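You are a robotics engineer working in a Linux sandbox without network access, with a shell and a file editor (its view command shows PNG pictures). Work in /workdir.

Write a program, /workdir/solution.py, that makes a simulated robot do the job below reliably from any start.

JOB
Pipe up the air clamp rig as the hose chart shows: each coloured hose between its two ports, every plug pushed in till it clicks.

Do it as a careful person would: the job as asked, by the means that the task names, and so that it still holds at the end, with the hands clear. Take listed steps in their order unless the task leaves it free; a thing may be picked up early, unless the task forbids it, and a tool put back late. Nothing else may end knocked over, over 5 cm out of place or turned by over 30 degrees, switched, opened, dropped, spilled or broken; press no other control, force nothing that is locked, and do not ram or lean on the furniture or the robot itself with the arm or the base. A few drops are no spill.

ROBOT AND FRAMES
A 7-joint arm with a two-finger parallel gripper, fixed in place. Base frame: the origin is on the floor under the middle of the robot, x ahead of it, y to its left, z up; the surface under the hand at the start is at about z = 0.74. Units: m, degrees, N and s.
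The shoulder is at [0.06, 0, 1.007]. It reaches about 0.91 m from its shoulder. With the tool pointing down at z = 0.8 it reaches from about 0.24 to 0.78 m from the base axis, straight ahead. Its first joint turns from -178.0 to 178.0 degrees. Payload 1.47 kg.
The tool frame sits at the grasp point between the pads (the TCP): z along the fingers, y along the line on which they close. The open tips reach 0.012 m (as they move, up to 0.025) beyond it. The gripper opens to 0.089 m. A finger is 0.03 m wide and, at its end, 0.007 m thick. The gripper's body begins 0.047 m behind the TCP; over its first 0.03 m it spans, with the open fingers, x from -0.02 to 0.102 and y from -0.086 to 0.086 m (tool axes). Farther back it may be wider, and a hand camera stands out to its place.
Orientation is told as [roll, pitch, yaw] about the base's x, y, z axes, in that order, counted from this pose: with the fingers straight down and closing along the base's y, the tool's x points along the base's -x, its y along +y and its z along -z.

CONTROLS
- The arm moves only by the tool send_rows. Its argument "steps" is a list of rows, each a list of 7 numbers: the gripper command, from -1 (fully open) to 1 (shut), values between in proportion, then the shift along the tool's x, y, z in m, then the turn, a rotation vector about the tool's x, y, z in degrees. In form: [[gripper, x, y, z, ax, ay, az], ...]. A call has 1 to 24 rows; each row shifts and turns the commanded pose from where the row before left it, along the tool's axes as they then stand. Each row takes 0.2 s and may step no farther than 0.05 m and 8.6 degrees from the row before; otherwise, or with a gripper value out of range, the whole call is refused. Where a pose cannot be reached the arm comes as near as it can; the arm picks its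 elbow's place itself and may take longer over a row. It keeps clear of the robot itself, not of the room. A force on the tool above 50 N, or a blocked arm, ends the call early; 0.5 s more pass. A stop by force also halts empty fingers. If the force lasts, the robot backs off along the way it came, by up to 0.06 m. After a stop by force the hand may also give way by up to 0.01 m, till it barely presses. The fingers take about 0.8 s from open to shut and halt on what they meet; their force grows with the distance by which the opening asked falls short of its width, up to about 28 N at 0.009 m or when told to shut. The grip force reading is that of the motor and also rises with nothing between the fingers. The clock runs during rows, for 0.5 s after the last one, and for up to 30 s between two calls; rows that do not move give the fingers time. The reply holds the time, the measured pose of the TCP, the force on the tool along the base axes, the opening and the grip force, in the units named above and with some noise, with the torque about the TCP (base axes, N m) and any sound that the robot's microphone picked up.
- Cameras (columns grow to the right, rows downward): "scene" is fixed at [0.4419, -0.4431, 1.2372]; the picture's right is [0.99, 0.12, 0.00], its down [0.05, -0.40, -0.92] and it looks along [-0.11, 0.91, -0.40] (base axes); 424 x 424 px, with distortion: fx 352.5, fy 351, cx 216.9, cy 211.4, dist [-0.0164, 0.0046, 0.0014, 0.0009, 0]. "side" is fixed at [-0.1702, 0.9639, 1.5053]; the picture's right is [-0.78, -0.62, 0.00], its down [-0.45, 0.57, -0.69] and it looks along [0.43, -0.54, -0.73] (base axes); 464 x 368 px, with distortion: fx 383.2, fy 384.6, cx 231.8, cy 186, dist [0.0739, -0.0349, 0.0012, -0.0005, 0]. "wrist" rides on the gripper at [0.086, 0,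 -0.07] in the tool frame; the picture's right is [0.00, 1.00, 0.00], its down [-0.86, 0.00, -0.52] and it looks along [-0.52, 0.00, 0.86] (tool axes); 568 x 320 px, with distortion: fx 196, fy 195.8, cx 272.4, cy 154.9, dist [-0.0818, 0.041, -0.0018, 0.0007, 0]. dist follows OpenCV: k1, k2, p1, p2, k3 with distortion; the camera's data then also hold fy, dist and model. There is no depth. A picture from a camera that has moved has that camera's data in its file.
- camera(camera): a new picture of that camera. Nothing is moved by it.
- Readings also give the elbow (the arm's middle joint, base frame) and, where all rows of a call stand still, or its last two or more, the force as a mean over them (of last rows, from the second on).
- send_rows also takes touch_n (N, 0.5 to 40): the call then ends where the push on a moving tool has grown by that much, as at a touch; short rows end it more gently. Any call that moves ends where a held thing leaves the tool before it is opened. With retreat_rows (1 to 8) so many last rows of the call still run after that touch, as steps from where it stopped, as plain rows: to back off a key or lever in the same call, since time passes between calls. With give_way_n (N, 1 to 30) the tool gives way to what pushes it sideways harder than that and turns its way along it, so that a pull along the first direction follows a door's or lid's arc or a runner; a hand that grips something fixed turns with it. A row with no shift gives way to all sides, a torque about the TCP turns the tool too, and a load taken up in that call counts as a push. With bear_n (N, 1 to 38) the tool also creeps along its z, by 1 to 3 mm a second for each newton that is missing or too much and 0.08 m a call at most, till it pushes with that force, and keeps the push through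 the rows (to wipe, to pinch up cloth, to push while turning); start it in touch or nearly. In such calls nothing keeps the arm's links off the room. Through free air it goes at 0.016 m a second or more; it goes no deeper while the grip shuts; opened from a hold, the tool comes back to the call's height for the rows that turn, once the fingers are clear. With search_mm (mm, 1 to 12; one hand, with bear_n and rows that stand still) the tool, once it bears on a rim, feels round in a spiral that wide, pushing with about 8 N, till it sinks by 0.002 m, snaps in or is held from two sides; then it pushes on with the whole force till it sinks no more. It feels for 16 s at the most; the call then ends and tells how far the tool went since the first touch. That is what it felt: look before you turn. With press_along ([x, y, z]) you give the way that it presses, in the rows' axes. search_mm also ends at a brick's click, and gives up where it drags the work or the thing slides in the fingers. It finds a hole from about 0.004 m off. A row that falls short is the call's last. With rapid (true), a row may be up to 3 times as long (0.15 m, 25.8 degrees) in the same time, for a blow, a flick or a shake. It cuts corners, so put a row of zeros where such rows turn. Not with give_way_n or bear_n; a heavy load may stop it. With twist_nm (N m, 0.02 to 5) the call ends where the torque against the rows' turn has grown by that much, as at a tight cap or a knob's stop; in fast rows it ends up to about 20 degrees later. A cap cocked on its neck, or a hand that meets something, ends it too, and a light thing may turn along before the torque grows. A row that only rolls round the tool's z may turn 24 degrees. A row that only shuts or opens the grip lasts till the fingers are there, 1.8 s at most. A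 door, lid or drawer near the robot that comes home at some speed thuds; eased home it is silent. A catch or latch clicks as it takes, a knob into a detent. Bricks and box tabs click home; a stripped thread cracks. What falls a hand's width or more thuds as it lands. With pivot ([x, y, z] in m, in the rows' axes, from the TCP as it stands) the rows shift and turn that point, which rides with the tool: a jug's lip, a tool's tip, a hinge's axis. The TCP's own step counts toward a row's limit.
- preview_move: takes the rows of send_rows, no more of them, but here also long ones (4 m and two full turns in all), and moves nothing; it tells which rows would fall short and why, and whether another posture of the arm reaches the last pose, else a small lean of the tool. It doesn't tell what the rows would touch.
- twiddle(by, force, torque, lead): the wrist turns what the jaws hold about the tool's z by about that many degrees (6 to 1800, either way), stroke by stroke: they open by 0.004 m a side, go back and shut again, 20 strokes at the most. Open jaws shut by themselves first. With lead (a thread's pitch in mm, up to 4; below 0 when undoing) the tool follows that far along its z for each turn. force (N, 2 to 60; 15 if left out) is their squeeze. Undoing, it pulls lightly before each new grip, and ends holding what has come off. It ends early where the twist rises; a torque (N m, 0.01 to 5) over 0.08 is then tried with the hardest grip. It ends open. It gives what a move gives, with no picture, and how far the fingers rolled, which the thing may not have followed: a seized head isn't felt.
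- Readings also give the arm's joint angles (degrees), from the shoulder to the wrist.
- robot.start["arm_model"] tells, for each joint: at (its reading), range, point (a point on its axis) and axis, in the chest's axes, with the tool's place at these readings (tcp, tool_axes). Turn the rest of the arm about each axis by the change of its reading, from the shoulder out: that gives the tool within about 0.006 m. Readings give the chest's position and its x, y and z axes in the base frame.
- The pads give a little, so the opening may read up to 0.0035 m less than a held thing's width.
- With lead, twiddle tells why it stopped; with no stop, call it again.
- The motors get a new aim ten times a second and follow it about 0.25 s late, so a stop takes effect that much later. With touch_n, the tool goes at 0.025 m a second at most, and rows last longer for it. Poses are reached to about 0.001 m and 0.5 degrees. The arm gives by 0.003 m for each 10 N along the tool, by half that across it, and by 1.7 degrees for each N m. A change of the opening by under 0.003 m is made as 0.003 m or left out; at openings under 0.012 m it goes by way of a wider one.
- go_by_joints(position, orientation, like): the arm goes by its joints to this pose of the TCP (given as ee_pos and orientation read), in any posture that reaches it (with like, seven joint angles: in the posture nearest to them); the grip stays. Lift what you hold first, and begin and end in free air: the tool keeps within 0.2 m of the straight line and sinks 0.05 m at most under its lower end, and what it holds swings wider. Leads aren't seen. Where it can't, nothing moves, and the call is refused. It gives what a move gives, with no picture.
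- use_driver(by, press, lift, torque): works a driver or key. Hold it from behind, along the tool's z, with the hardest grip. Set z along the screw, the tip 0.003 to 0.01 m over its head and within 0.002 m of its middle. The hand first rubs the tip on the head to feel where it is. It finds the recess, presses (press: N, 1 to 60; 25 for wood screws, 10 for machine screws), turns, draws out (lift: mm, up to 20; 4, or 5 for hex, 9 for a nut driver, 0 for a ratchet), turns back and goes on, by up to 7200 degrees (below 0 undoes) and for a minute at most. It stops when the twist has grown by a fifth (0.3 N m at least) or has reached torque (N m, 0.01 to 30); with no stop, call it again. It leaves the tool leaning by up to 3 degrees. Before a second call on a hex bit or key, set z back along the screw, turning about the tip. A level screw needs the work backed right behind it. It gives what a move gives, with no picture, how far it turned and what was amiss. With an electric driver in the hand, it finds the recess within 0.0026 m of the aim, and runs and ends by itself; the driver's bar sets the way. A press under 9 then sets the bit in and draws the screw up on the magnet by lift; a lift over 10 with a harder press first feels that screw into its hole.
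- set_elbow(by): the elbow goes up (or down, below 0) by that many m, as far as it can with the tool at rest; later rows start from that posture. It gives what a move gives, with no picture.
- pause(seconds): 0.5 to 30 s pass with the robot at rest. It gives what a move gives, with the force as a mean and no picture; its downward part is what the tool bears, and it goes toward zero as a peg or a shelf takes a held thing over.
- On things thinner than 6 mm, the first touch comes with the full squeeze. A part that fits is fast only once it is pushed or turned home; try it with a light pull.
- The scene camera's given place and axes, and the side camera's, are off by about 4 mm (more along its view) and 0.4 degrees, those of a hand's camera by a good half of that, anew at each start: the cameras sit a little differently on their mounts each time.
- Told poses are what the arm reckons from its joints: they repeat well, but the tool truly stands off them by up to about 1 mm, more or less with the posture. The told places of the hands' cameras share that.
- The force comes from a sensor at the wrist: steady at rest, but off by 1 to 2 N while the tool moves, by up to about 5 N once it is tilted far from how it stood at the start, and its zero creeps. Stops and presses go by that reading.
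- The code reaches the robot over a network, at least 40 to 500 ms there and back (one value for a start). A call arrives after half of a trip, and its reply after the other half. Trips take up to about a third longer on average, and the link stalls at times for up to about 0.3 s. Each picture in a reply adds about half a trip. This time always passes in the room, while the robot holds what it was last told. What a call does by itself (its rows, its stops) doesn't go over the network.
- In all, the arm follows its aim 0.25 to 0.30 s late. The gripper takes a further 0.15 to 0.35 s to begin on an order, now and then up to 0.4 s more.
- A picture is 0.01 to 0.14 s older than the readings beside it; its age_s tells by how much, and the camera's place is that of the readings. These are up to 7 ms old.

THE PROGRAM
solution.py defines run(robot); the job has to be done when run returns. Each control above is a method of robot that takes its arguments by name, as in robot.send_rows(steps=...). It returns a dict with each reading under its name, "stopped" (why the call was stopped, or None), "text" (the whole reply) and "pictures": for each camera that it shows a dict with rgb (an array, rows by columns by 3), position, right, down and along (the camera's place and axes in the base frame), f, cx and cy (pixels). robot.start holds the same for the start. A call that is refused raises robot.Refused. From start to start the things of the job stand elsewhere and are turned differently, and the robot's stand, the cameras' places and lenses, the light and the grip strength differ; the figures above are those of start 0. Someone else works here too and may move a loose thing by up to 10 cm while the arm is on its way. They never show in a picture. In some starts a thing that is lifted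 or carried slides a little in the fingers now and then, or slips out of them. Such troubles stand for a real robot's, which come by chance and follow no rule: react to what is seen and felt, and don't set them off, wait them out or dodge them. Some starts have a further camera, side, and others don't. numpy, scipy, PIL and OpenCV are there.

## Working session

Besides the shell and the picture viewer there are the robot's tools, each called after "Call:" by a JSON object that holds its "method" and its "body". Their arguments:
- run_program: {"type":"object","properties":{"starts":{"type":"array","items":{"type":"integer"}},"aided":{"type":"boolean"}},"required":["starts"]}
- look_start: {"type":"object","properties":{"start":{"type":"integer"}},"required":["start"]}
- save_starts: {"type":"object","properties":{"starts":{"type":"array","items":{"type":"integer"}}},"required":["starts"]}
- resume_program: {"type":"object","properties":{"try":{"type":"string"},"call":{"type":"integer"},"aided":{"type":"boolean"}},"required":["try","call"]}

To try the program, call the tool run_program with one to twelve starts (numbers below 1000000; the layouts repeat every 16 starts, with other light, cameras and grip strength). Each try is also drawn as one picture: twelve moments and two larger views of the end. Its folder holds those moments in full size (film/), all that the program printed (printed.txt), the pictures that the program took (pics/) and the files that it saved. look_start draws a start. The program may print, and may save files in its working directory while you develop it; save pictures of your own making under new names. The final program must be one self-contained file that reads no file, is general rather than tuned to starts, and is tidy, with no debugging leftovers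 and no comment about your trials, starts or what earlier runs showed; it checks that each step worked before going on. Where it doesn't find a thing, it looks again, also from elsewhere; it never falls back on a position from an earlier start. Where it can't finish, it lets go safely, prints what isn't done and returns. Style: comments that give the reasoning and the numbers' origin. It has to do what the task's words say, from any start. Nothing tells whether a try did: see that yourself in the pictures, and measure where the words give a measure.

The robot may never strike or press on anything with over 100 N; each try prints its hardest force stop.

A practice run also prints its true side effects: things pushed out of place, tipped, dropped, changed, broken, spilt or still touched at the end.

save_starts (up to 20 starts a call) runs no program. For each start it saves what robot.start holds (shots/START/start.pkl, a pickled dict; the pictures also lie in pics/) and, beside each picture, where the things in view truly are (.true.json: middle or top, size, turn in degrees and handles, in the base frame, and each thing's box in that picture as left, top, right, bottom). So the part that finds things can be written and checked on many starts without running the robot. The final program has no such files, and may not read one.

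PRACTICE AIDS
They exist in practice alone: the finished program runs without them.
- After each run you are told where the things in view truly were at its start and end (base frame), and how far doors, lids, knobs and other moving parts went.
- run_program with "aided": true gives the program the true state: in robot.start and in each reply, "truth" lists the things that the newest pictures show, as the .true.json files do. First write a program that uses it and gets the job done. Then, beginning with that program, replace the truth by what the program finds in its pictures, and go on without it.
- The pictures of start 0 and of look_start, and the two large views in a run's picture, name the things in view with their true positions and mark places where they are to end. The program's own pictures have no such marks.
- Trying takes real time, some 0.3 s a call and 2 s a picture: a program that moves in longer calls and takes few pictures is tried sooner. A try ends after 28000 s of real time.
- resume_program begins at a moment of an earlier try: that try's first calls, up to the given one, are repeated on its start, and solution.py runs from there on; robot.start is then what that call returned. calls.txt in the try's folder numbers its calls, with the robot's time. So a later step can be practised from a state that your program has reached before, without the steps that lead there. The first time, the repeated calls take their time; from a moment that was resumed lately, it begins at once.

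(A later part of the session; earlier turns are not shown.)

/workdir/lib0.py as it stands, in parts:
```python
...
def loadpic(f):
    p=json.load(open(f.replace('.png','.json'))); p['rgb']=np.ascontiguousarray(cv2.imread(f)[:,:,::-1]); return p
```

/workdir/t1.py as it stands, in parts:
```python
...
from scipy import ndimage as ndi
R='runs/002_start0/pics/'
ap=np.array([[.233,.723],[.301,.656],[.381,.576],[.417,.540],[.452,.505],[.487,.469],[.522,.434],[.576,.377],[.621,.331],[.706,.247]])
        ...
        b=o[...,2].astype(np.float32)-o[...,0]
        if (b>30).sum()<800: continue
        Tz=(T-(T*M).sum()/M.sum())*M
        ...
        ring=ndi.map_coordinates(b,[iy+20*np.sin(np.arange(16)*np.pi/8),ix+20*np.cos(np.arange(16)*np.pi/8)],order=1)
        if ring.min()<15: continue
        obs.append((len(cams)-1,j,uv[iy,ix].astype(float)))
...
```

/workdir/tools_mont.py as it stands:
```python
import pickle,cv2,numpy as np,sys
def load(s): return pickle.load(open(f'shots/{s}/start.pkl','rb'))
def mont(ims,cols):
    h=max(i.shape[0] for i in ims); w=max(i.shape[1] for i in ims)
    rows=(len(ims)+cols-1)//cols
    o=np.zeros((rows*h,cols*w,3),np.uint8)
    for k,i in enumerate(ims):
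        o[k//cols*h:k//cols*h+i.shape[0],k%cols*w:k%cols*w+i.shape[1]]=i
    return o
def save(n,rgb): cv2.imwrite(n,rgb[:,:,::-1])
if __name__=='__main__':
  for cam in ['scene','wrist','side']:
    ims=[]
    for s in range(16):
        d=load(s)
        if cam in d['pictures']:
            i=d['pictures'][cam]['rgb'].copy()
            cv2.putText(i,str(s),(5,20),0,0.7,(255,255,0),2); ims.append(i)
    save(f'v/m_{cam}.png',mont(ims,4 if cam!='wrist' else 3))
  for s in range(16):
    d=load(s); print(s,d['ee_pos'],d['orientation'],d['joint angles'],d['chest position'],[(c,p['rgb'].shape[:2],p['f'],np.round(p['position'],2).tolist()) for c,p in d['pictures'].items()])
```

Call:
{"method": "resume_program", "body": {"try": "003_start0", "call": 43}}

```text
start 0: the program ran to its end; ended at 145 s after 84 calls; force stops 0; side effects: ar yellow plug is still touched; picture: runs/005_start0/film.png
truly, at the start (base frame, m): blue air hose middle [0.053, 0.676, 0.744]; blue hose plug middle [0.126, 0.78, 0.747], turned -56.0 degrees; blue hose plug middle [0.177, 0.704, 0.747], turned -56.0 degrees; red air hose middle [0.179, 0.514, 0.744]; red hose plug middle [0.247, 0.621, 0.747], turned -54.0 degrees; red hose plug middle [0.302, 0.547, 0.747], turned -54.0 degrees; yellow air hose middle [0.266, 0.458, 0.744]; yellow hose plug middle [0.367, 0.544, 0.747], turned -80.0 degrees; yellow hose plug middle [0.383, 0.453, 0.747], turned -80.0 degrees; green air hose middle [0.498, 0.302, 0.744]; green hose plug middle [0.478, 0.428, 0.747], turned -12.0 degrees; green hose plug middle [0.569, 0.408, 0.747], turned -11.0 degrees; black air hose middle [0.552, 0.223, 0.746]; black hose plug middle [0.604, 0.332, 0.748], turned -47.0 degrees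; black hose plug middle [0.661, 0.288, 0.747], turned -40.0 degrees
truly, at the end (base frame, m): blue air hose middle [0.053, 0.676, 0.744]; blue hose plug middle [0.126, 0.78, 0.747], turned -56.0 degrees; blue hose plug middle [0.177, 0.704, 0.747], turned -56.0 degrees; red air hose middle [0.179, 0.514, 0.744]; red hose plug middle [0.247, 0.621, 0.747], turned -54.0 degrees; red hose plug middle [0.302, 0.547, 0.747], turned -54.0 degrees; yellow air hose middle [0.345, 0.427, 0.755]; yellow hose plug middle [0.367, 0.552, 0.748], turned -46.0 degrees; yellow hose plug middle [0.443, 0.499, 0.785], turned -45.0 degrees; green air hose middle [0.498, 0.302, 0.744]; green hose plug middle [0.478, 0.428, 0.747], turned -12.0 degrees; green hose plug middle [0.569, 0.408, 0.747], turned -11.0 degrees; black air hose middle [0.552, 0.223, 0.746]; black hose plug middle [0.604, 0.332, 0.748], turned -47.0 degrees; black hose plug middle [0.661, 0.288, 0.747], turned -40.0 degrees; hose chart middle [0.507, 0.732, 0.873], turned -60.0 degrees
.9] None 
(-2, 4) n u z mm [-0.1 -2.7  3.6] F [ 0.   0.1 -0.5] [0.2, -0.3, 44.9] None stopped in row 5: th
  at n u z mm [-4.6 -2.2 -1.4] F [-0.1 -0.2 -0.1] [0.1, 0.2, 44.9] None 
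(-2, -1) n u z mm [-0.1 -1.7 -1.1] F [-0.6  0.1 -0.2] [0.1, 0.2, 45.0] None stopped in row 5: th
  at n u z mm [-5.3 -2.1 -1.5] F [ 0.1  0.  -0.2] [0.1, 0.2, 45.0] None 
(-2, -2) n u z mm [-0.3 -1.4 -2.1] F [-0.4  0.1 -0.2] [0.1, 0.2, 45.0] None stopped in row 5: th
0 n u z mm [-4.5 -2.1  0.8] F [ 0.3  0.3 -0.4] [-0.2, -0.3, 45.0] None 
1 n u z mm [-3.1 -2.4  0.7] F [-0.1  0.3 -0.5] [-0.2, -0.2, 45.0] None 
2 n u z mm [-2.4 -1.7  0.6] F [-0.1  0.2 -0.6] [-0.2, -0.3, 45.0] None 
3 n u z mm [-0.9 -2.1  0.6] F [-0.2  0.3 -0.6] [-0.2, -0.2, 45.0] None 
4 n u z mm [-0.9 -2.1  0.6] F [-0.2  0.3 -0.7] [-0.2, -0.3, 45.0] None 
5 n u z mm [ 0.4 -2.3  0.5] F [-0.3  0.2 -0.3] [-0.2, -0.3, 45.0] None 
6 n u z mm [ 2.  -2.7  0.9] F [-0.9 -0.9  0.3] [-0.1, -0.3, 45.1] None 
7 n u z mm [ 2.2 -2.6  1. ] F [-1.7 -1.5  0.8] [-0.1, -0.2, 45.1] None 
8 n u z mm [ 2.6 -2.6  1. ] F [-2.4 -2.   1.1] [-0.1, -0.2, 45.2] None 
9 n u z mm [ 3.3 -2.7  1.2] F [-3.8 -1.1  1.6] [-0.2, -0.1, 45.2] None 
10 n u z mm [ 3.5 -2.8  1.2] F [-4.9 -0.8  1.9] [-0.2, -0.1, 45.1] None 
11 n u z mm [ 4.  -2.7  1.2] F [-6.2 -1.2  2.3] [-0.2, 0.0, 45.2] None 
12 n u z mm [ 4.2 -2.9  1.1] F [-8.  -0.1  3. ] [-0.3, 0.1, 45.1] None 
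13 n u z mm [ 6.7 -2.9  1.1] F [-5.1 -1.4  1.9] [-0.2, 0.0, 45.2] None 
14 n u z mm [ 7.3 -2.9  1.2] F [-6.2 -1.3  2.5] [-0.2, 0.0, 45.2] None 
15 n u z mm [ 7.4 -2.9  1.2] F [-7.1 -1.1  2.8] [-0.2, 0.0, 45.2] None 
16 n u z mm [ 7.8 -2.8  1.3] F [-10.2  -0.4   3.9] [-0.2, 0.2, 45.2] None 
17 n u z mm [ 8.  -2.8  1.3] F [-11.   -0.3   4.1] [-0.2, 0.2, 45.2] None 
18 n u z mm [ 8.6 -2.8  1.3] F [-14.   -0.1   5. ] [-0.3, 0.3, 45.2] None 
19 n u z mm [ 8.6 -2.9  1.5] F [-15.2   0.1   5.3] [-0.3, 0.4, 45.1] None 
20 n u z mm [ 9.1 -2.9  1.5] F [-18.    0.6   6.4] [-0.4, 0.6, 45.1] None 
21 n u z mm [ 9.5 -2.8  1.5] F [-19.9   0.5   6.9] [-0.4, 0.7, 45.2] None 
22 n u z mm [ 9.5 -2.8  1.5] F [-20.    0.5   6.9] [-0.3, 0.7, 45.2] None 
23 n u z mm [10.1 -2.9  1.6] F [-23.1   1.6   8.3] [-0.4, 0.8, 45.2] None 
24 n u z mm [10.1 -2.9  1.6] F [-24.2   1.8   8.7] [-0.4, 0.9, 45.1] None 
25 n u z mm [14.2 -3.   1.3] F [-17.9   1.3   6. ] [-0.3, 0.6, 45.1] snap 
26 n u z mm [14.2 -3.   1.3] F [-21.3   1.5   7.2] [-0.3, 0.7, 45.1] None 
27 n u z mm [14.2 -3.   1.3] F [-21.2   1.5   7.2] [-0.3, 0.7, 45.1] None
```

```bash
cd /workdir; cat runs/005_start0/printed.txt
```

```text
  at n u z mm [-5.2 -0.   0.3] F [ 0.   0.2 -0.6] [0.0, 0.1, 45.4] None 
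(0, 0) n u z mm [-0.   0.6 -0.2] F [ 0.1 -0.1 -0.1] [0.0, 0.2, 45.4] None stopped in row 5: th
  at n u z mm [-4.2 -1.6  0.4] F [-0.1  0.2 -0.4] [0.1, -0.6, 44.9] None 
(-1, 0) n u z mm [-0.3 -1.6  0.4] F [ 0.4 -0.1 -0.5] [0.1, -0.6, 44.9] None stopped in row 4: th
  at n u z mm [-4.6 -1.8  0.2] F [ 0.1  0.  -0.4] [-0.4, 0.0, 44.9] None 
(-2, 0) n u z mm [ 1.2 -2.9  0.7] F [ 0.3 -0.3 -0.1] [-0.4, 0.0, 44.9] None stopped in row 5: th
  at n u z mm [-5.4 -2.7 -0.1] F [ 0.4  0.3 -0.3] [0.1, -0.3, 44.8] None 
(-3, 0) n u z mm [ 0.5 -2.9  0. ] F [ 0.4  0.  -0.1] [0.1, -0.4, 44.9] None stopped in row 5: th
  at n u z mm [-4.9 -3.3  1. ] F [ 0.4  0.3 -0.3] [-0.3, -0.1, 45.4] None 
(-4, 0) n u z mm [ 1.2 -3.2  0.7] F [-0.2  0.4  0.3] [-0.3, -0.1, 45.4] None stopped in row 5: th
  at n u z mm [-4.7 -5.7 -0.2] F [ 0.2  0.  -0.4] [-0.3, -0.1, 44.9] None 
(-5, 0) n u z mm [-0.1 -5.7 -0.9] F [ 0.4  0.  -0.5] [-0.3, -0.1, 44.9] None stopped in row 5: th
  at n u z mm [-5.2  1.4  0.8] F [ 0.2 -0.1 -0.6] [0.1, -0.4, 45.4] None 
(1, 0) n u z mm [-0.2  1.2  0.4] F [-0.3  0.3 -0.3] [0.0, -0.4, 45.4] None stopped in row 5: th
  at n u z mm [-4.9 -2.1  1. ] F [ 0.4  0.2 -0.3] [0.0, 0.2, 44.9] None 
(-2, 1) n u z mm [ 3.  -2.8  1.3] F [-0.  -0.4  0.1] [0.0, 0.2, 44.9] None stopped in row 6: th
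  at n u z mm [-5.2 -2.5  2.7] F [ 0.2  0.4 -0.5] [0.0, 0.3, 44.9] None 
(-2, 2) n u z mm [ 2.8 -2.9  1.6] F [ 0.6 -2.4 -3.1] [0.1, 0.4, 45.1] None stopped in row 6: th
  at n u z mm [-5.  -1.1  2.2] F [ 0.1  0.3 -0.7] [0.1, 0.0, 45.1] None 
(-2, 3) n u z mm [ 2.8 -2.7  1.4] F [ 0.6 -1.6 -2.4] [0.0, 0.2, 45.2] None stopped in row 6: th
  at n u z mm [-4.8 -2.   4.3] F [ 0.   0.3 -0.5] [0.2, -0.3, 44.9] None 
(-2, 4) n u z mm [-0.1 -2.7  3.6] F [ 0.   0.1 -0.5] [0.2, -0.3, 44.9] None stopped in row 5: th
  at n u z mm [-4.6 -2.2 -1.4] F [-0.1 -0.2 -0.1] [0.1, 0.2, 44.9] None 
(-2, -1) n u z mm [-0.1 -1.7 -1.1] F [-0.6  0.1 -0.2] [0.1, 0.2, 45.0] None stopped in row 5: th
  at n u z mm [-5.3 -2.1 -1.5] F [ 0.1  0.  -0.2] [0.1, 0.2, 45.0] None 
(-2, -2) n u z mm [-0.3 -1.4 -2.1] F [-0.4  0.1 -0.2] [0.1, 0.2, 45.0] None stopped in row 5: th
0 n u z mm [-4.5 -2.1  0.8] F [ 0.3  0.3 -0.4] [-0.2, -0.3, 45.0] None 
1 n u z mm [-3.1 -2.4  0.7] F [-0.1  0.3 -0.5] [-0.2, -0.2, 45.0] None 
2 n u z mm [-2.4 -1.7  0.6] F [-0.1  0.2 -0.6] [-0.2, -0.3, 45.0] None 
3 n u z mm [-0.9 -2.1  0.6] F [-0.2  0.3 -0.6] [-0.2, -0.2, 45.0] None 
4 n u z mm [-0.9 -2.1  0.6] F [-0.2  0.3 -0.7] [-0.2, -0.3, 45.0] None 
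5 n u z mm [ 0.4 -2.3  0.5] F [-0.3  0.2 -0.3] [-0.2, -0.3, 45.0] None 
6 n u z mm [ 2.  -2.7  0.9] F [-0.9 -0.9  0.3] [-0.1, -0.3, 45.1] None 
7 n u z mm [ 2.2 -2.6  1. ] F [-1.7 -1.5  0.8] [-0.1, -0.2, 45.1] None 
8 n u z mm [ 2.6 -2.6  1. ] F [-2.4 -2.   1.1] [-0.1, -0.2, 45.2] None 
9 n u z mm [ 3.3 -2.7  1.2] F [-3.8 -1.1  1.6] [-0.2, -0.1, 45.2] None 
10 n u z mm [ 3.5 -2.8  1.2] F [-4.9 -0.8  1.9] [-0.2, -0.1, 45.1] None 
11 n u z mm [ 4.  -2.7  1.2] F [-6.2 -1.2  2.3] [-0.2, 0.0, 45.2] None 
12 n u z mm [ 4.2 -2.9  1.1] F [-8.  -0.1  3. ] [-0.3, 0.1, 45.1] None 
13 n u z mm [ 6.7 -2.9  1.1] F [-5.1 -1.4  1.9] [-0.2, 0.0, 45.2] None 
14 n u z mm [ 7.3 -2.9  1.2] F [-6.2 -1.3  2.5] [-0.2, 0.0, 45.2] None 
15 n u z mm [ 7.4 -2.9  1.2] F [-7.1 -1.1  2.8] [-0.2, 0.0, 45.2] None 
16 n u z mm [ 7.8 -2.8  1.3] F [-10.2  -0.4   3.9] [-0.2, 0.2, 45.2] None 
17 n u z mm [ 8.  -2.8  1.3] F [-11.   -0.3   4.1] [-0.2, 0.2, 45.2] None 
18 n u z mm [ 8.6 -2.8  1.3] F [-14.   -0.1   5. ] [-0.3, 0.3, 45.2] None 
19 n u z mm [ 8.6 -2.9  1.5] F [-15.2   0.1   5.3] [-0.3, 0.4, 45.1] None 
20 n u z mm [ 9.1 -2.9  1.5] F [-18.    0.6   6.4] [-0.4, 0.6, 45.1] None 
21 n u z mm [ 9.5 -2.8  1.5] F [-19.9   0.5   6.9] [-0.4, 0.7, 45.2] None 
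22 n u z mm [ 9.5 -2.8  1.5] F [-20.    0.5   6.9] [-0.3, 0.7, 45.2] None 
23 n u z mm [10.1 -2.9  1.6] F [-23.1   1.6   8.3] [-0.4, 0.8, 45.2] None 
24 n u z mm [10.1 -2.9  1.6] F [-24.2   1.8   8.7] [-0.4, 0.9, 45.1] None 
25 n u z mm [14.2 -3.   1.3] F [-17.9   1.3   6. ] [-0.3, 0.6, 45.1] snap 
26 n u z mm [14.2 -3.   1.3] F [-21.3   1.5   7.2] [-0.3, 0.7, 45.1] None 
27 n u z mm [14.2 -3.   1.3] F [-21.2   1.5   7.2] [-0.3, 0.7, 45.1] None 
```

```bash
cd /workdir; sed -i "s#runs/002_start0#runs/003_start0#; s#\[1:\]:#[1:12]:#; s#(b>30).sum()<800#(b>12).sum()<600#; s#ring.min()<15#ring.min()<4#" t1.py; python3 t1.py; python3 - <<'E'
import json,glob,numpy as np
for s in range(16):
    t=json.load(open(f'/workdir/shots/{s}/pics/000_side.true.json'))['things']
    print(s,[(x['centre'][2],x['tilt']) for x in t if 'plug' in x['name']])
E
```

```text
38
[[0.2323 0.7238 0.7847]
 [0.2994 0.6577 0.7842]
 [0.3807 0.5762 0.7843]
 [0.4158 0.5407 0.7844]
 [0.4513 0.5056 0.7843]
 [0.4867 0.4701 0.7845]
 [0.5219 0.4347 0.7843]
 [0.5786 0.3782 0.7842]
 [0.6256 0.3326 0.7835]
 [0.7088 0.247  0.7848]]
[0.050498   0.09212838 0.0950608 ] [ 0.49479883 -0.11541851  0.1405967 ] 0.26625520278785236
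yaw 44.983035538166575
[-0.3092 -0.215  -0.0999 -0.05    0.      0.0501  0.1001  0.1801  0.2455
  0.365 ] [-0.0006  0.0001 -0.0001 -0.0003  0.     -0.     -0.0001 -0.      0.001
 -0.0006]
0 [(0.747, 90), (0.747, 90), (0.747, 90), (0.747, 90), (0.747, 90), (0.747, 90), (0.747, 90), (0.747, 90), (0.748, 87), (0.747, 90)]
1 [(0.747, 90), (0.747, 90), (0.747, 90), (0.748, 86), (0.747, 90), (0.747, 90), (0.747, 90), (0.747, 90), (0.747, 90), (0.747, 90)]
2 [(0.747, 90), (0.747, 90), (0.747, 90), (0.747, 90), (0.747, 90), (0.747, 90), (0.747, 90), (0.747, 90), (0.748, 86), (0.747, 90)]
3 [(0.747, 90), (0.747, 90), (0.747, 90), (0.747, 90), (0.747, 90), (0.747, 90), (0.747, 90), (0.747, 90), (0.747, 90), (0.747, 90)]
4 [(0.747, 90), (0.747, 90), (0.748, 88), (0.747, 90), (0.747, 90), (0.747, 90), (0.747, 90), (0.747, 90), (0.747, 90), (0.747, 90)]
5 [(0.747, 90), (0.747, 90), (0.747, 90), (0.747, 90), (0.747, 90), (0.747, 90), (0.747, 90), (0.747, 90), (0.747, 90), (0.747, 90)]
6 [(0.747, 90), (0.747, 90), (0.747, 90), (0.748, 88), (0.747, 90), (0.747, 90), (0.748, 87), (0.747, 90), (0.747, 90), (0.747, 90)]
7 [(0.747, 90), (0.747, 90), (0.747, 90), (0.747, 90), (0.747, 90), (0.747, 90), (0.747, 90), (0.747, 90), (0.748, 90), (0.747, 90)]
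8 [(0.747, 90), (0.747, 90), (0.747, 90), (0.747, 90), (0.747, 90), (0.747, 90), (0.748, 87), (0.747, 90), (0.747, 90), (0.747, 90)]
9 [(0.747, 90), (0.747, 90), (0.747, 90), (0.747, 90), (0.747, 90), (0.747, 90), (0.747, 90), (0.747, 90), (0.747, 90), (0.747, 90)]
10 [(0.747, 90), (0.747, 90), (0.747, 90), (0.747, 90), (0.747, 90), (0.747, 90), (0.747, 90), (0.747, 90), (0.748, 86), (0.747, 90)]
11 [(0.747, 90), (0.747, 90), (0.747, 90), (0.747, 90), (0.747, 90), (0.747, 90), (0.748, 86), (0.747, 90), (0.747, 90), (0.747, 90)]
12 [(0.747, 90), (0.747, 90), (0.748, 88), (0.747, 90), (0.747, 90), (0.747, 90), (0.747, 90), (0.747, 90), (0.747, 90), (0.747, 90)]
13 [(0.747, 90), (0.747, 90), (0.747, 90), (0.747, 90), (0.747, 90), (0.747, 90), (0.748, 87), (0.747, 90), (0.747, 90), (0.747, 90)]
14 [(0.747, 90), (0.747, 90), (0.747, 90), (0.747, 90), (0.747, 90), (0.747, 90), (0.747, 90), (0.747, 90), (0.747, 90), (0.747, 90)]
15 [(0.747, 90), (0.747, 90), (0.747, 90), (0.747, 90), (0.747, 90), (0.747, 90), (0.747, 90), (0.747, 90), (0.747, 90), (0.747, 90)]
```

View /workdir/v/a.png

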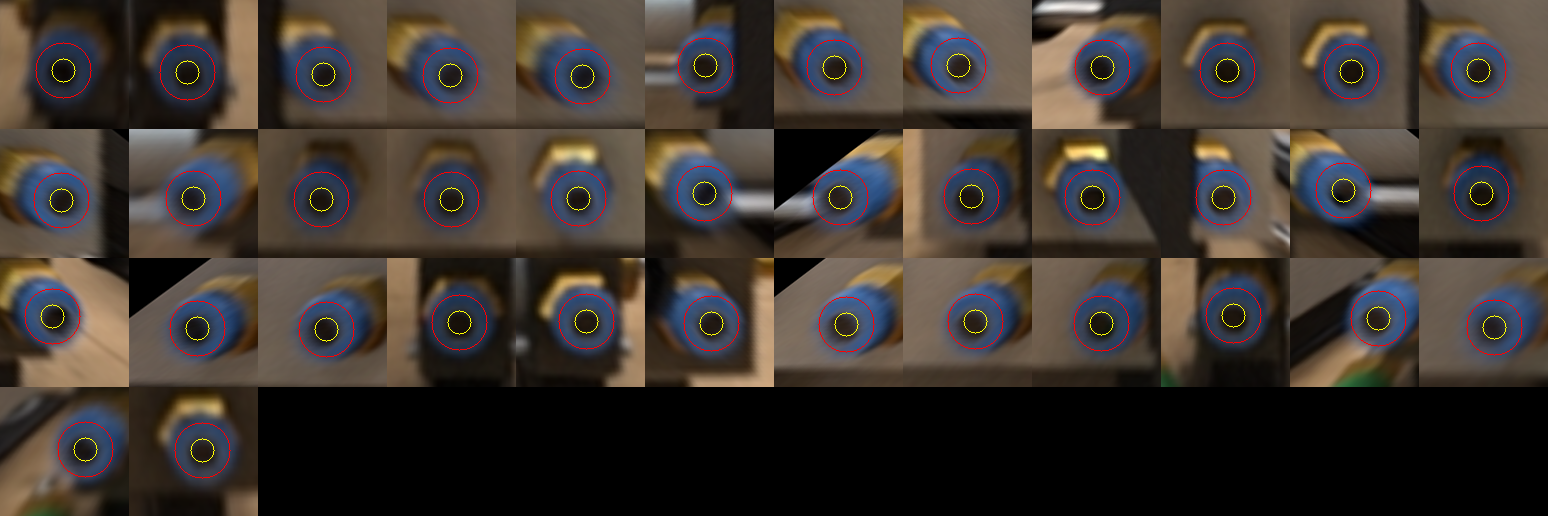

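View /workdir/runs/005_start0/film.png

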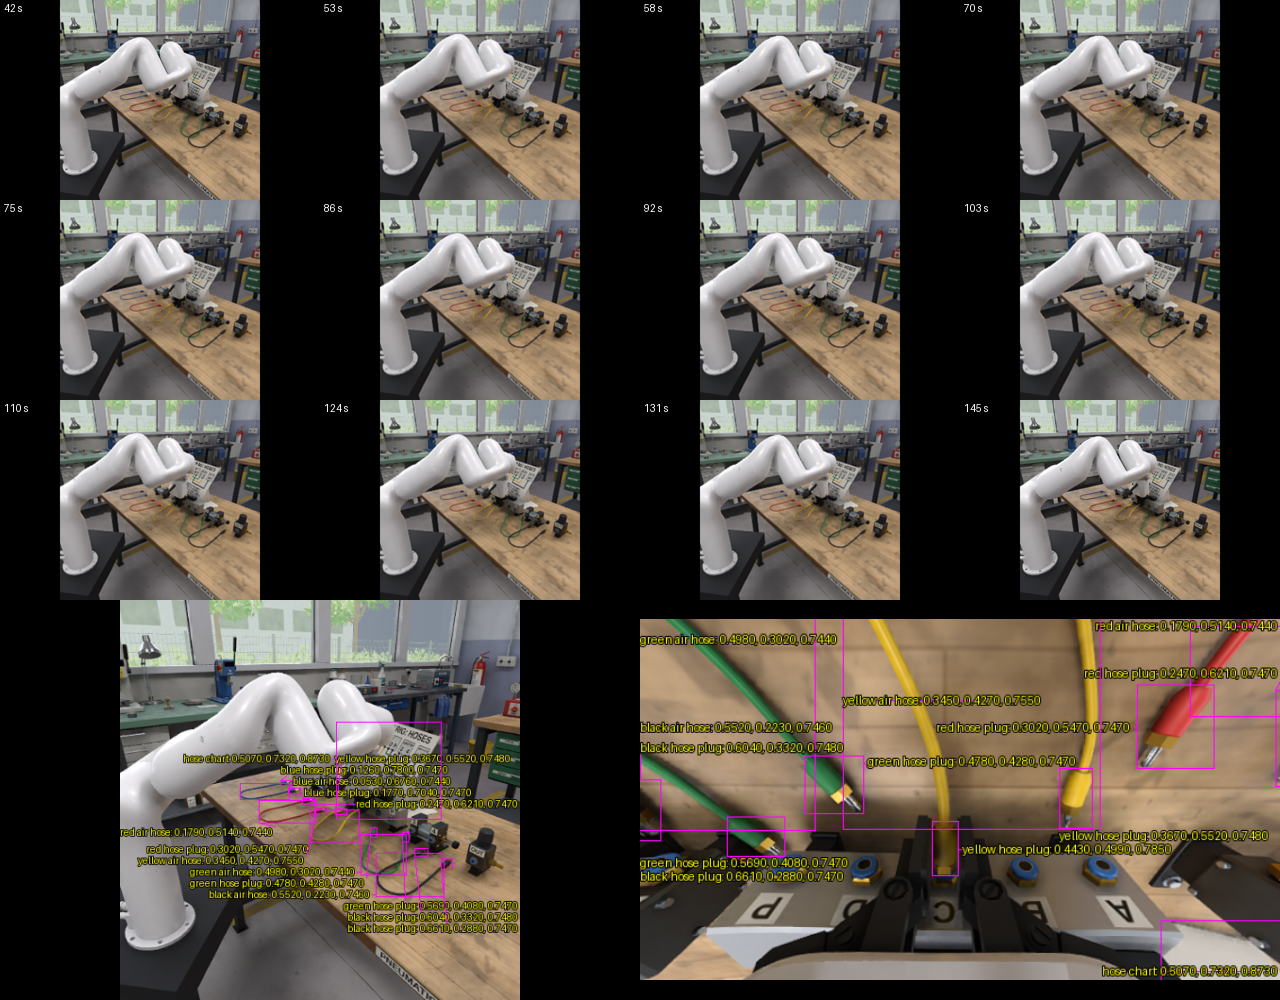

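```bash
cd /workdir; python3 -c "
from tools_mont import *
from lib0 import *
import glob
a=loadpic('runs/003_start0/pics/046_wrist.png')['rgb'][150:300,200:345]
b=loadpic('runs/003_start0/pics/051_wrist.png')['rgb'][150:300,200:345]
c=loadpic(sorted(glob.glob('runs/005_start0/pics/*wrist.png'))[-1])['rgb'][150:300,200:345]
m=mont([a,b,c],3); m=(255*(m/255.)**.7).astype(np.uint8)
save('v/a.png',cv2.resize(m,None,fx=4,fy=4,interpolation=cv2.INTER_CUBIC))"
```

```text
(no output)
```

View /workdir/v/a.png

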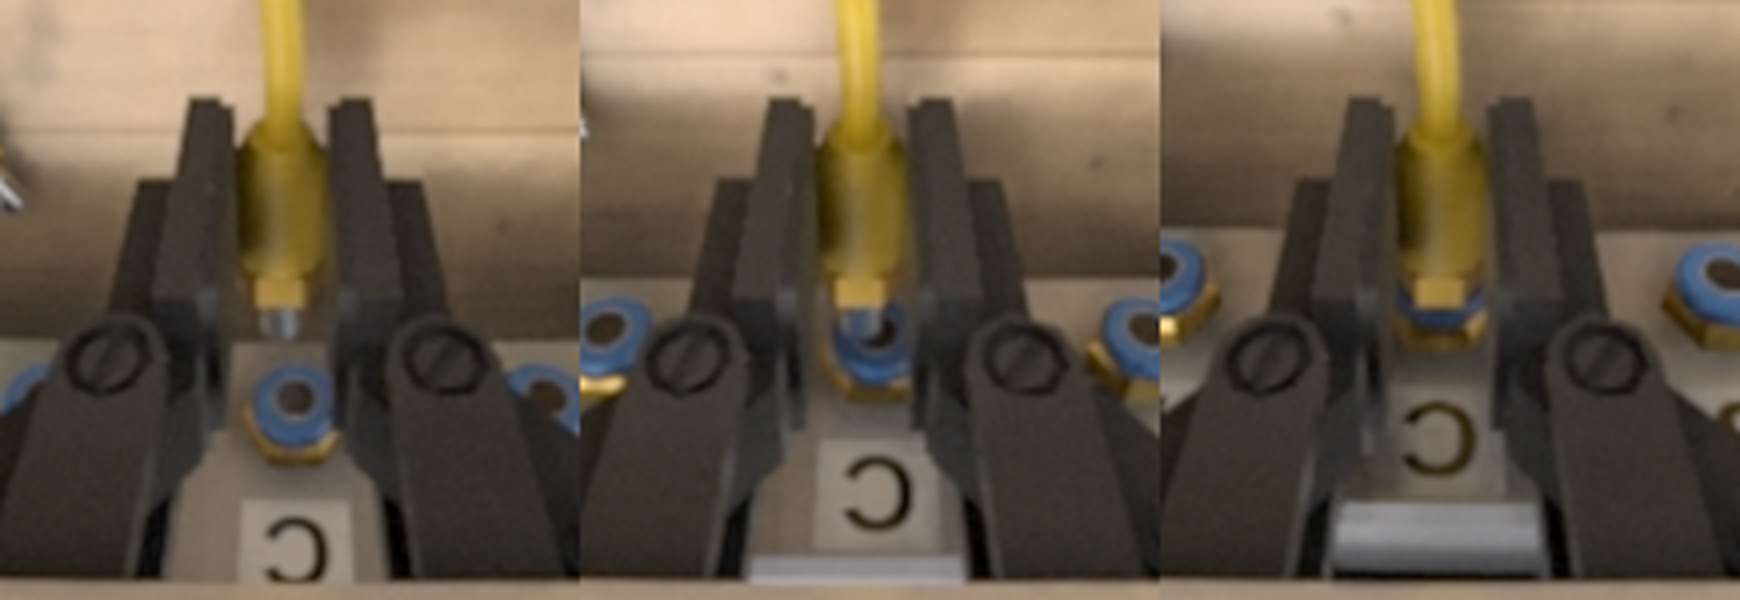

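```bash
cd /workdir; df -h . | tail -1; python3 - <<'E'
from tools_mont import *
for s in range(16):
    im=load(s)['pictures']['wrist']['rgb'].reshape(-1,3).astype(float)+1
    a=np.log(im[:,0]/im[:,1]); b=np.log(im[:,2]/im[:,1])
    m=(a-b>0.3)&(a-b<0.9)&(im[:,1]>60)
    print(s,np.round(np.median(im[m],0)),np.round([np.median(a[m]),np.median(b[m]),a[m].std(),b[m].std(),m.mean()],3))
E
mkdir -p src; cat > src/10_head.py <<'E'
"""Pipes up the air clamp rig as its hose chart shows."""
import itertools

import cv2
import numpy as np
from scipy import ndimage
from scipy.optimize import least_squares
from scipy.spatial import cKDTree
from scipy.spatial.transform import Rotation

UP = np.array([0.0, 0.0, 1.0])
BENCH_ABOUT = 0.74

PORT_NAMES = ("CLAMP 1", "CLAMP 2", "VALVE A", "VALVE B", "VALVE C", "VALVE D", "VALVE P",
              "EJECTOR 3", "EJECTOR 4", "REGULATOR OUT")
PORT_ALONG = np.array([-0.310, -0.215, -0.100, -0.050, 0.0, 0.050, 0.100, 0.180, 0.245, 0.365])
PORT_HEIGHT = 0.045
BORE_RADIUS = 0.0031
FULL_GAP = 0.0887


class GiveUp(Exception):
    """The job can't be taken any further."""


def unit(v):
    return v / np.linalg.norm(v, axis=-1, keepdims=True)


def heading(yaw):
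    """The level unit vector that points yaw degrees left of the base's x."""
    return np.array([np.cos(np.radians(yaw)), np.sin(np.radians(yaw)), 0.0])


def bearing(v):
    return float(np.degrees(np.arctan2(v[1], v[0])))


def wrap(angle):
    return (angle + 180.0) % 360.0 - 180.0


E
cat > src/20_arm.py <<'E'
# ---------------------------------------------------------------------------------- the arm

FINGERS_DOWN = np.diag([-1.0, 1.0, -1.0])


def tool_axes(yaw, roll=0.0, pitch=0.0):
    """The tool's axes (columns) with its camera looking along yaw. It is rolled about that
    heading, then pitched; a pitch below 0 points the fingers ahead."""
    return Rotation.from_euler("ZXY", [yaw, roll, pitch], degrees=True).as_matrix() @ FINGERS_DOWN


class Arm:
    """Moves the tool on straight lines and keeps the newest readings.

    Joint 7 has a dead zone just where the camera looks straight away from the shoulder, which
    is about how the rig has to be faced. So the yaw is counted on without wrapping: a heading
    can be taken up from the side below the dead zone (winding 0) or from above it (winding -1).
    """

    def __init__(self, robot):
        self.robot = robot
        self.grip = -1.0
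        self.heard = ""
        model = robot.start["arm_model"]
        point, axis = np.array(model["point"]), np.array(model["axis"])
        self.shoulder = np.array(robot.start["chest position"]) + point[1]
        self.upper = np.linalg.norm(point[3] - point[1])
        self.fore = np.linalg.norm(point[4] - point[3])
        self.crank = np.arccos(unit(point[4] - point[3]) @ unit(axis[4]))
        wrist_to_tcp = np.array(model["tcp"]) - point[5]
        self.hand = wrist_to_tcp @ unit(axis[6])
        self.offset = np.linalg.norm(wrist_to_tcp - self.hand * unit(axis[6]))
        self.take(robot.start)

    def take(self, reply):
        """Keeps the readings of a reply."""
        self.reply = reply
        self.pos = np.array(reply["ee_pos"], float)
        turn = Rotation.from_euler("xyz", reply["orientation"], degrees=True)
        self.axes = turn.as_matrix() @ FINGERS_DOWN
        yaw, self.roll, self.pitch = turn.as_euler("ZXY", degrees=True)
        about = self.azimuth(self.pos) - reply["joint angles"][6] - 180.0
        self.yaw = about + wrap(yaw - about)
        self.gap = reply["finger_gap"]
        self.force = np.array(reply.get("mean force", reply["wrist_force"]), float)
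        self.heard += str(reply.get("heard", ""))
        return reply

    def azimuth(self, pos):
        return bearing(pos - self.shoulder)

    def wound(self, pos, yaw, winding):
        """The unwrapped yaw of a heading at pos, in that winding."""
        azimuth = self.azimuth(pos)
        return azimuth + wrap(yaw - azimuth) + 360.0 * winding

    def swing(self, pos, yaw, roll=0.0, pitch=0.0):
        """How far (degrees) the elbow must swing out of upright for a pose; inf if out of reach.

        Each angle of joint 7 puts the wrist at one place. The forearm's axis then has to lie in
        the plane of the wrist's offset and the tool's z, and only the swing can bring it there.
        """
        axes = tool_axes(yaw, roll, pitch)
        free = self.azimuth(pos) - yaw - 180.0
        joint7 = np.radians(np.clip(free + np.arange(-60.0, 61.0, 2.0), -172.0, 172.0))
        if abs(free) > 232.0:
            return np.inf
        out = np.outer(np.cos(joint7), axes[:, 0]) - np.outer(np.sin(joint7), axes[:, 1])
        line = pos - self.hand * axes[:, 2] - self.offset * out - self.shoulder
        length = np.linalg.norm(line, axis=1)
        cos_bend = (self.fore ** 2 + length ** 2 - self.upper ** 2) / (2 * self.fore * length)
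        cone = np.arccos(np.clip(cos_bend, -1, 1)) + self.crank
        line = unit(line)
        normal = np.cross(axes[:, 2], out)
        level = unit(np.cross(line, UP))
        sag = np.cross(line, level)
        a, b = np.sum(normal * level, 1), np.sum(normal * sag, 1)
        sine = -np.sum(normal * line, 1) / np.tan(cone) / np.hypot(a, b) * np.sign(a)
        swing = np.degrees(np.abs(np.arcsin(np.clip(sine, -1, 1)) - np.arctan(b / a)))
        # 6 mm short of the stretched arm, where it would lose its say over the reach.
        fits = (length < self.upper + self.fore - 0.006) & (np.abs(sine) < 1)
        return float(swing[fits].min()) if fits.any() else np.inf

    def send(self, rows, **options):
        """Sends rows of (shift, turn) with the present grip, 24 a call; True if none stopped."""
        steps = [[float(self.grip)] + [float(x) for x in row] for row in rows]
        for first in range(0, len(steps), 24):
            if self.take(self.robot.send_rows(steps=steps[first:first + 24], **options))["stopped"]:
                return False
        return True

    def move(self, pos, yaw=None, roll=0.0, pitch=0.0, step=0.04, rest=1, **options):
        """Goes straight to a pose, step metres a row at most; True if nothing stopped it."""
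        start = np.r_[self.pos, self.yaw, self.roll, self.pitch]
        goal = np.r_[pos, self.yaw if yaw is None else yaw, roll, pitch]
        way = goal - start
        count = int(max(np.linalg.norm(way[:3]) / step, np.abs(way[3:]).sum() / 8.0)) + 1
        rows, axes = [], self.axes
        for k in range(1, count + 1):
            after = tool_axes(*(start + way * k / count)[3:])
            turn = Rotation.from_matrix(axes.T @ after).as_rotvec(degrees=True)
            rows.append(np.r_[axes.T @ way[:3] / count, turn])
            axes = after
        return self.send(rows + [np.zeros(6)] * rest, **options)

    def shift(self, by, **options):
        """Moves by a vector in the base frame and keeps the orientation."""
        return self.move(self.pos + by, self.yaw, self.roll, self.pitch, **options)

    def spin(self, yaw):
        """Turns the upright tool on the spot, in the long rows that a pure roll may take."""
        count = int(abs(yaw - self.yaw) / 23.0) + 1
        return self.send([[0, 0, 0, 0, 0, (self.yaw - yaw) / count]] * count)

    def set_gap(self, gap):
        self.grip = float(np.clip(1.0 - 2.0 * gap / FULL_GAP, -1.0, 1.0))
        self.send([np.zeros(6)])

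    def raise_elbow(self):
        """The arm leaves its elbow swung out once a pose has needed that; this brings it back."""
        if abs(self.reply["joint angles"][4]) > 12.0:
            try:
                self.take(self.robot.set_elbow(by=0.3))
            except self.robot.Refused:
                pass


E
cat > src/30_view.py <<'E'
# ------------------------------------------------------------------------------- the camera

class View:
    """A picture of the wrist camera with its projection. mount corrects the told place (m) and
    axes (rad) of the camera, both in the camera's own axes."""

    def __init__(self, picture, arm, mount):
        self.rgb = np.ascontiguousarray(picture["rgb"])
        self.told_pos = np.array(picture["position"], float)
        left, _, right = np.linalg.svd(np.array([picture[k] for k in ("right", "down", "along")]))
        self.told_axes = left @ right
        self.focal = np.array([picture["f"], picture.get("fy", picture["f"])])
        self.centre = np.array([picture["cx"], picture["cy"]])
        self.dist = np.array(picture.get("dist", np.zeros(5)), float)
        self.tool_pos, self.tool_axes, self.gap = arm.pos, arm.axes, arm.gap
        self.remount(mount)

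    def remount(self, mount):
        self.pos = self.told_pos + mount[:3] @ self.told_axes
        self.axes = Rotation.from_rotvec(mount[3:]).as_matrix() @ self.told_axes

    def distort(self, x, y):
        k1, k2, p1, p2, k3 = self.dist
        r2 = np.minimum(x * x + y * y, 4.0)
        gain = 1 + r2 * (k1 + r2 * (k2 + r2 * k3))
        return np.stack([x * gain + 2 * p1 * x * y + p2 * (r2 + 2 * x * x),
                         y * gain + p1 * (r2 + 2 * y * y) + 2 * p2 * x * y], -1)

    def depth(self, points):
        return (points - self.pos) @ self.axes[2]

    def project(self, points):
        q = (points - self.pos) @ self.axes.T
        z = np.maximum(q[..., 2], 1e-3)
        return self.distort(q[..., 0] / z, q[..., 1] / z) * self.focal + self.centre

    def ray(self, pixels):
        seen = (np.asarray(pixels, float) - self.centre) / self.focal
        xy = seen.copy()
        for _ in range(12):
            xy += 0.8 * (seen - self.distort(xy[..., 0], xy[..., 1]))
        return unit(np.concatenate([xy, np.ones_like(xy[..., :1])], -1) @ self.axes)

    def on_plane(self, pixels, point, normal=UP):
        rays = self.ray(pixels)
        return self.pos + rays * (((point - self.pos) @ normal) / (rays @ normal))[..., None]

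    def sample(self, image, points, outside=0.0):
        """The image's values where points (any shape by 3) are seen."""
        pixels = self.project(points).astype(np.float32).reshape(-1, 2)
        # remap takes maps of under 32767 rows and columns.
        padded = np.resize(pixels, (-(-len(pixels) // 1024), 1024, 2))
        values = cv2.remap(image, padded, None, cv2.INTER_LINEAR, borderValue=(outside,) * 4)
        values = values.reshape((-1,) + image.shape[2:])[:len(pixels)]
        return values.reshape(points.shape[:-1] + image.shape[2:])

    def balanced(self):
        """The picture as floats, scaled so that the bench's wood has its usual colour."""
        rgb = self.rgb.astype(np.float32) + 1.0
        warmth = np.log(rgb[..., 0] / rgb[..., 2])
        wood = (warmth > 0.25) & (warmth < 0.9) & (rgb[..., 1] > 50)
        if wood.mean() < 0.03:
            return rgb
        return rgb * (np.float32([170, 138, 102]) / np.median(rgb[wood], axis=0))


E
cat > src/40_rig.py <<'E'
# ---------------------------------------------------------------------------------- the rig

class Rig:
    """The rig's frame: its origin is on the bench under port C's mouth, the first axis runs
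    along the row of ports to the right, the second into the ports and the third up."""

    def __init__(self, x, y, bench, yaw):
        self.origin = np.array([x, y, bench])
        self.bench, self.yaw = bench, yaw
        self.along, self.inward = heading(yaw - 90.0), heading(yaw)
        self.axes = np.array([self.along, self.inward, UP])
        self.ports = self.point(PORT_ALONG[:, None], 0.0, PORT_HEIGHT)

    def point(self, along, inward, up):
        return self.origin + along * self.along + inward * self.inward + up * UP

    def local(self, points):
        return (points - self.origin) @ self.axes.T


def blueness(rgb):
    return (rgb[..., 2] - rgb[..., 0]) / (rgb[..., 2] + rgb[..., 0] + 20.0)


def collar_spots(view, height):
    """Where small blue spots lie, if they are at that height. A collar is 15 mm across."""
    blue = (blueness(view.balanced()) > 0.1).astype(np.uint8)
    _, _, stats, centres = cv2.connectedComponentsWithStats(blue)
    spots = []
    for (_, _, width, tall, area), centre in zip(stats[1:], centres[1:]):
        spot = view.on_plane(centre, height * UP)
        depth = view.depth(spot)
        size = max(width, tall) * depth / view.focal[0]
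        if 0.05 < depth < 0.6 and area >= 5 and 0.007 < size < 0.04:
            spots.append(spot)
    return spots


def match_rig(spots, bench):
    """The rig whose ports meet most of the spots, and which ports do. Its ports face the robot."""
    best, best_met, best_score = None, np.zeros(len(PORT_ALONG), bool), 0.0
    if len(spots) < 2:
        return best, best_met
    tree = cKDTree(spots)
    for a, b in itertools.permutations(spots, 2):
        span, yaw = np.linalg.norm(b - a), bearing(b - a) + 90.0
        if span < 0.09 or heading(yaw) @ a < 0:
            continue
        for i, _ in np.argwhere(np.abs(PORT_ALONG - PORT_ALONG[:, None] - span) < 0.012):
            rig = Rig(*(a - PORT_ALONG[i] * unit(b - a))[:2], bench, yaw)
            miss = tree.query(rig.ports)[0] / 0.014
            score = np.maximum(1 - miss ** 2, 0).sum()
            if score > best_score:
                best, best_met, best_score = rig, miss < 1, score
    return best, best_met


def find_bore(view, rig, port, reach):
    """The pixel of a port's bore, looked for within reach of where the rig has it, or None.

    The picture is unrolled onto the plane of the mouths, where the bore is a dark disc within
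    a blue ring whatever the view."""
    cell = 0.00025
    ring = int(0.006 / cell)
    half = int(reach / cell) + ring
    ticks = np.arange(-half, half + 1) * cell
    plane = rig.ports[port] + ticks[None, :, None] * rig.along + ticks[:, None, None] * UP
    rgb = view.balanced()
    blue = view.sample(np.maximum(rgb[..., 2] - 0.9 * rgb[..., 0], 0), plane)
    radius = np.hypot(*np.mgrid[-ring:ring + 1, -ring:ring + 1]) * cell
    inside = radius < 0.006
    pattern = np.clip((radius - BORE_RADIUS) / 0.001 + 0.5, 0, 1)
    pattern = ((pattern - pattern[inside].mean()) * inside).astype(np.float32)
    score = cv2.matchTemplate(blue, pattern, cv2.TM_CCORR)
    row, col = np.array(np.unravel_index(score.argmax(), score.shape)) + ring
    turn = np.linspace(0, 2 * np.pi, 16, endpoint=False)
    rim = ndimage.map_coordinates(blue, [row + 20 * np.sin(turn), col + 20 * np.cos(turn)], order=1)
    whole = rim.min() > max(6.0, 0.2 * rim.max()) and blue[row, col] < 0.6 * np.median(rim)
    at_edge = max(abs(row - half), abs(col - half)) >= half - ring
    return view.project(plane[row, col]) if whole and not at_edge else None


def fit_rig(rig, sightings):
    """The rig and the camera's mount that best explain (view, port, pixel) sightings, with the
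    median miss in pixels. The mount is held to its stated 2.5 mm and 0.25 degrees."""
    views = {id(view): view for view, _, _ in sightings}.values()

    def misses(x):
        ports = Rig(*x[:4]).ports
        for view in views:
            view.remount(x[4:])
        pixels = [view.project(ports[port]) - pixel for view, port, pixel in sightings]
        return np.r_[np.ravel(pixels) / 0.7, x[4:7] / 0.0025, x[7:] / 0.005]

    start = np.r_[rig.origin, rig.yaw, np.zeros(6)]
    scale = np.r_[[0.001] * 3, 0.1, [0.001] * 3, [0.002] * 3]
    x = least_squares(misses, start, x_scale=scale, loss="soft_l1").x
    return Rig(*x[:4]), x[4:], 0.7 * np.median(np.abs(misses(x)[:-6]))


E
cat > src/60_job.py <<'E'
# ---------------------------------------------------------------------------------- the job

class Job:
    def __init__(self, robot):
        self.robot = robot
        self.arm = Arm(robot)
        self.mount = np.zeros(6)
        self.rig = None

    def look(self):
        return View(self.robot.camera(camera="wrist")["pictures"]["wrist"], self.arm, self.mount)

    @property
    def winding(self):
        return round((self.arm.yaw - self.arm.wound(self.arm.pos, self.arm.yaw, 0)) / 360.0)

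    def easy_yaw(self, pos, yaw):
        """The yaw nearest to that heading that needs no swing and no change of winding."""
        azimuth = self.arm.azimuth(pos)
        if self.arm.yaw - self.arm.azimuth(self.arm.pos) > -180.0:
            return azimuth + min(wrap(yaw - azimuth), -8.0)
        return azimuth + max(wrap(yaw - azimuth), 8.0) - 360.0

    def look_from(self, pos, yaw, pitch=0.0):
        self.arm.move(pos, self.easy_yaw(pos, yaw), pitch=pitch)
        return self.look()

    def find_rig(self):
        """Sweeps round the robot, from where the hand stands, till the row of collars shows."""
        first = self.arm.azimuth(self.arm.pos)
        spots = []
        for radius, height in ((0.44, 0.27), (0.52, 0.24), (0.34, 0.30)):
            for turn in (0, -25, 25, -50, 50, -80, 80):
                azimuth = float(np.clip(first + turn, -130.0, 130.0))
                pos = self.arm.shoulder * [1, 1, 0] + radius * heading(azimuth)
                view = self.look_from(pos + (BENCH_ABOUT + height) * UP, azimuth)
                spots += collar_spots(view, BENCH_ABOUT + PORT_HEIGHT)
                rig, met = match_rig(spots, BENCH_ABOUT)
                if met.sum() >= 8:
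                    return rig
        raise GiveUp("the rig was not found")

    def calibrate(self):
        """Fits the rig and the camera's mount to the bores, seen from near at several angles."""
        rig, sightings = self.rig, []
        stations = ((0.27, -0.10, 0, 0), (0.12, -0.10, 0, 0), (0.10, -0.09, -40, 0),
                    (0.0, -0.09, 0, 12), (-0.03, -0.09, 0, -15), (-0.10, -0.09, -35, 0),
                    (-0.25, -0.09, 25, 0), (-0.22, -0.10, 0, 0))
        for along, inward, turn, pitch in stations:
            view = self.look_from(rig.point(along, inward, 0.125), rig.yaw + turn, pitch)
            for port, mouth in enumerate(rig.ports):
                if unit(mouth - view.pos) @ rig.inward > 0.5:
                    pixel = find_bore(view, rig, port, 0.014)
                    if pixel is not None:
                        sightings.append((view, port, pixel))
        self.rig, self.mount, miss = fit_rig(rig, sightings)
        return sightings, miss


E
cat > dev_tail.py <<'E'
import pickle, traceback
class Logged:
    def __init__(s, robot):
        s.r = robot; s.start = robot.start; s.Refused = robot.Refused; s.log = [('start', {}, s.strip(robot.start))]
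    def strip(s, r):
        r = dict(r); r['pictures'] = {c: {k: v for k, v in p.items() if k != 'rgb'} for c, p in r.get('pictures', {}).items()}
        return r
    def __getattr__(s, name):
        def call(**k):
            try:
                r = getattr(s.r, name)(**k)
            except s.Refused as e:
                s.log.append((name, k, {'refused': str(e)})); print('REFUSED', name, e); raise
            s.log.append((name, k, s.strip(r))); return r
        return call
_run = run
def run(robot):
    lr = Logged(robot)
    try:
        _run(lr)
    except Exception:
        traceback.print_exc(); print(traceback.format_exc())
    finally:
        pickle.dump(lr.log, open('log.pkl', 'wb'))
E
cat > exp1.py <<'E'
def run(robot):
    job=Job(robot); arm=job.arm
    job.rig=job.find_rig(); print('coarse',job.rig.origin,job.rig.yaw)
    s,miss=job.calibrate(); rig=job.rig
    print('fine',rig.origin.round(4),round(rig.yaw,2),(job.mount*1e3).round(1),len(s),miss)
    for a,i,z,t,p in [(-.05,-.08,.30,0,-30),(0,-.02,.32,0,-20)]:
        job.look_from(rig.point(a,i,z),rig.yaw+t,p)
    arm.move(rig.point(-.2,-.19,.2),job.easy_yaw(rig.point(-.2,-.19,.2),rig.yaw))
    arm.set_gap(0.028)
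    for a,i,z in [(-.28,-.19,.19),(-.1,-.19,.19),(.08,-.19,.19),(.26,-.19,.19),(.28,-.09,.15),(.14,-.07,.15),(0,-.09,.15),(-.14,-.07,.15),(-.28,-.09,.15)]:
        job.look_from(rig.point(a,i,z),rig.yaw)
E
cat src/10* src/20* src/30* src/40* src/60* exp1.py dev_tail.py > solution.py; python3 - <<'E'
import sys; sys.path.insert(0,'/workdir')
from solution import *
from tools_mont import load
class R: start=load(0)
a=Arm(R); print(a.upper,a.fore,np.degrees(a.crank),a.hand,a.offset,a.yaw)
for p,y in [((.41,.47,.83),45),((.55,.34,.84),45),((.65,.2,.84),45),((.5,.2,.86),68),((.5,.2,.86),85),((.65,.2,.84),45-360),((.41,.47,.83),45-360),((.217,.709,.805),45)]:
    print(p,y,a.swing(np.array(p),y), [a.swing(np.array(p),y,r) for r in (-15,15)])
for s in range(16):
    R.start=load(s); a=Arm(R); v=View(R.start['pictures']['wrist'],a,np.zeros(6)); sp=collar_spots(v,.785); r,m=match_rig(sp,.74); print(s,len(sp),m.sum(),r and (r.origin.round(3),round(r.yaw,1)))
E
```

```text
/dev/vda        252G  1.4G   80G   2% /
0 [170. 138. 105.] [ 0.207 -0.276  0.031  0.049  0.323]
1 [153. 133. 102.] [ 0.128 -0.265  0.071  0.064  0.315]
2 [161. 132.  94.] [ 0.196 -0.333  0.047  0.052  0.402]
3 [146. 124.  99.] [ 0.164 -0.221  0.047  0.049  0.437]
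4 [172. 146. 112.] [ 0.161 -0.267  0.056  0.056  0.355]
5 [166. 144. 112.] [ 0.14  -0.262  0.047  0.05   0.326]
6 [170. 138. 106.] [ 0.208 -0.27   0.049  0.06   0.302]
7 [133. 113.  83.] [ 0.154 -0.303  0.044  0.066  0.341]
8 [150. 130. 100.] [ 0.147 -0.255  0.028  0.058  0.299]
9 [154. 124.  87.] [ 0.216 -0.348  0.047  0.06   0.271]
10 [127. 111.  78.] [ 0.134 -0.353  0.044  0.045  0.351]
11 [144. 118.  89.] [ 0.198 -0.274  0.04   0.05   0.319]
12 [150. 125.  94.] [ 0.185 -0.285  0.037  0.055  0.295]
13 [148. 123.  91.] [ 0.185 -0.291  0.046  0.051  0.341]
14 [175. 148. 109.] [ 0.161 -0.302  0.029  0.045  0.297]
15 [154. 136. 103.] [ 0.126 -0.277  0.05   0.056  0.347]
0.29766088086948883 0.351190774366298 12.75590512677802 0.24681305765934744 0.0760142392505749 0.0
(0.41, 0.47, 0.83) 45 6.775955808075492e-15 [1.3669656668925343, 20.255471557112507]
(0.55, 0.34, 0.84) 45 25.596202474922297 [2.407367993606757, 49.681762956776666]
(0.65, 0.2, 0.84) 45 80.60388875224874 [31.609350052846416, inf]
(0.5, 0.2, 0.86) 68 inf [53.31316857775487, inf]
(0.5, 0.2, 0.86) 85 inf [inf, inf]
(0.65, 0.2, 0.84) -315 1.1958630565739713e-14 [0.05297228729828862, 0.13925149585869753]
(0.41, 0.47, 0.83) -315 21.3033240001298 [44.609026991810914, 1.0056642206235593]
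(0.217, 0.709, 0.805) 45 inf [inf, 1.791620842416442]
0 9 8 (array([0.45 , 0.503, 0.74 ]), 44.4)
1 12 8 (array([0.448, 0.503, 0.74 ]), 44.8)
2 9 8 (array([0.451, 0.504, 0.74 ]), 45.1)
3 10 8 (array([0.451, 0.503, 0.74 ]), 44.7)
4 9 9 (array([0.447, 0.51 , 0.74 ]), 44.7)
5 9 9 (array([0.448, 0.505, 0.74 ]), 44.8)
6 3 3 (array([0.453, 0.504, 0.74 ]), 45.7)
7 12 9 (array([0.45 , 0.504, 0.74 ]), 45.2)
8 11 7 (array([0.451, 0.508, 0.74 ]), 44.8)
9 9 8 (array([0.453, 0.51 , 0.74 ]), 44.3)
10 9 8 (array([0.443, 0.505, 0.74 ]), 44.9)
11 12 9 (array([0.45, 0.51, 0.74]), 44.7)
12 10 9 (array([0.448, 0.508, 0.74 ]), 44.8)
13 10 8 (array([0.447, 0.507, 0.74 ]), 44.9)
14 6 4 (array([0.451, 0.507, 0.74 ]), 43.6)
15 7 7 (array([0.451, 0.507, 0.74 ]), 44.5)
```

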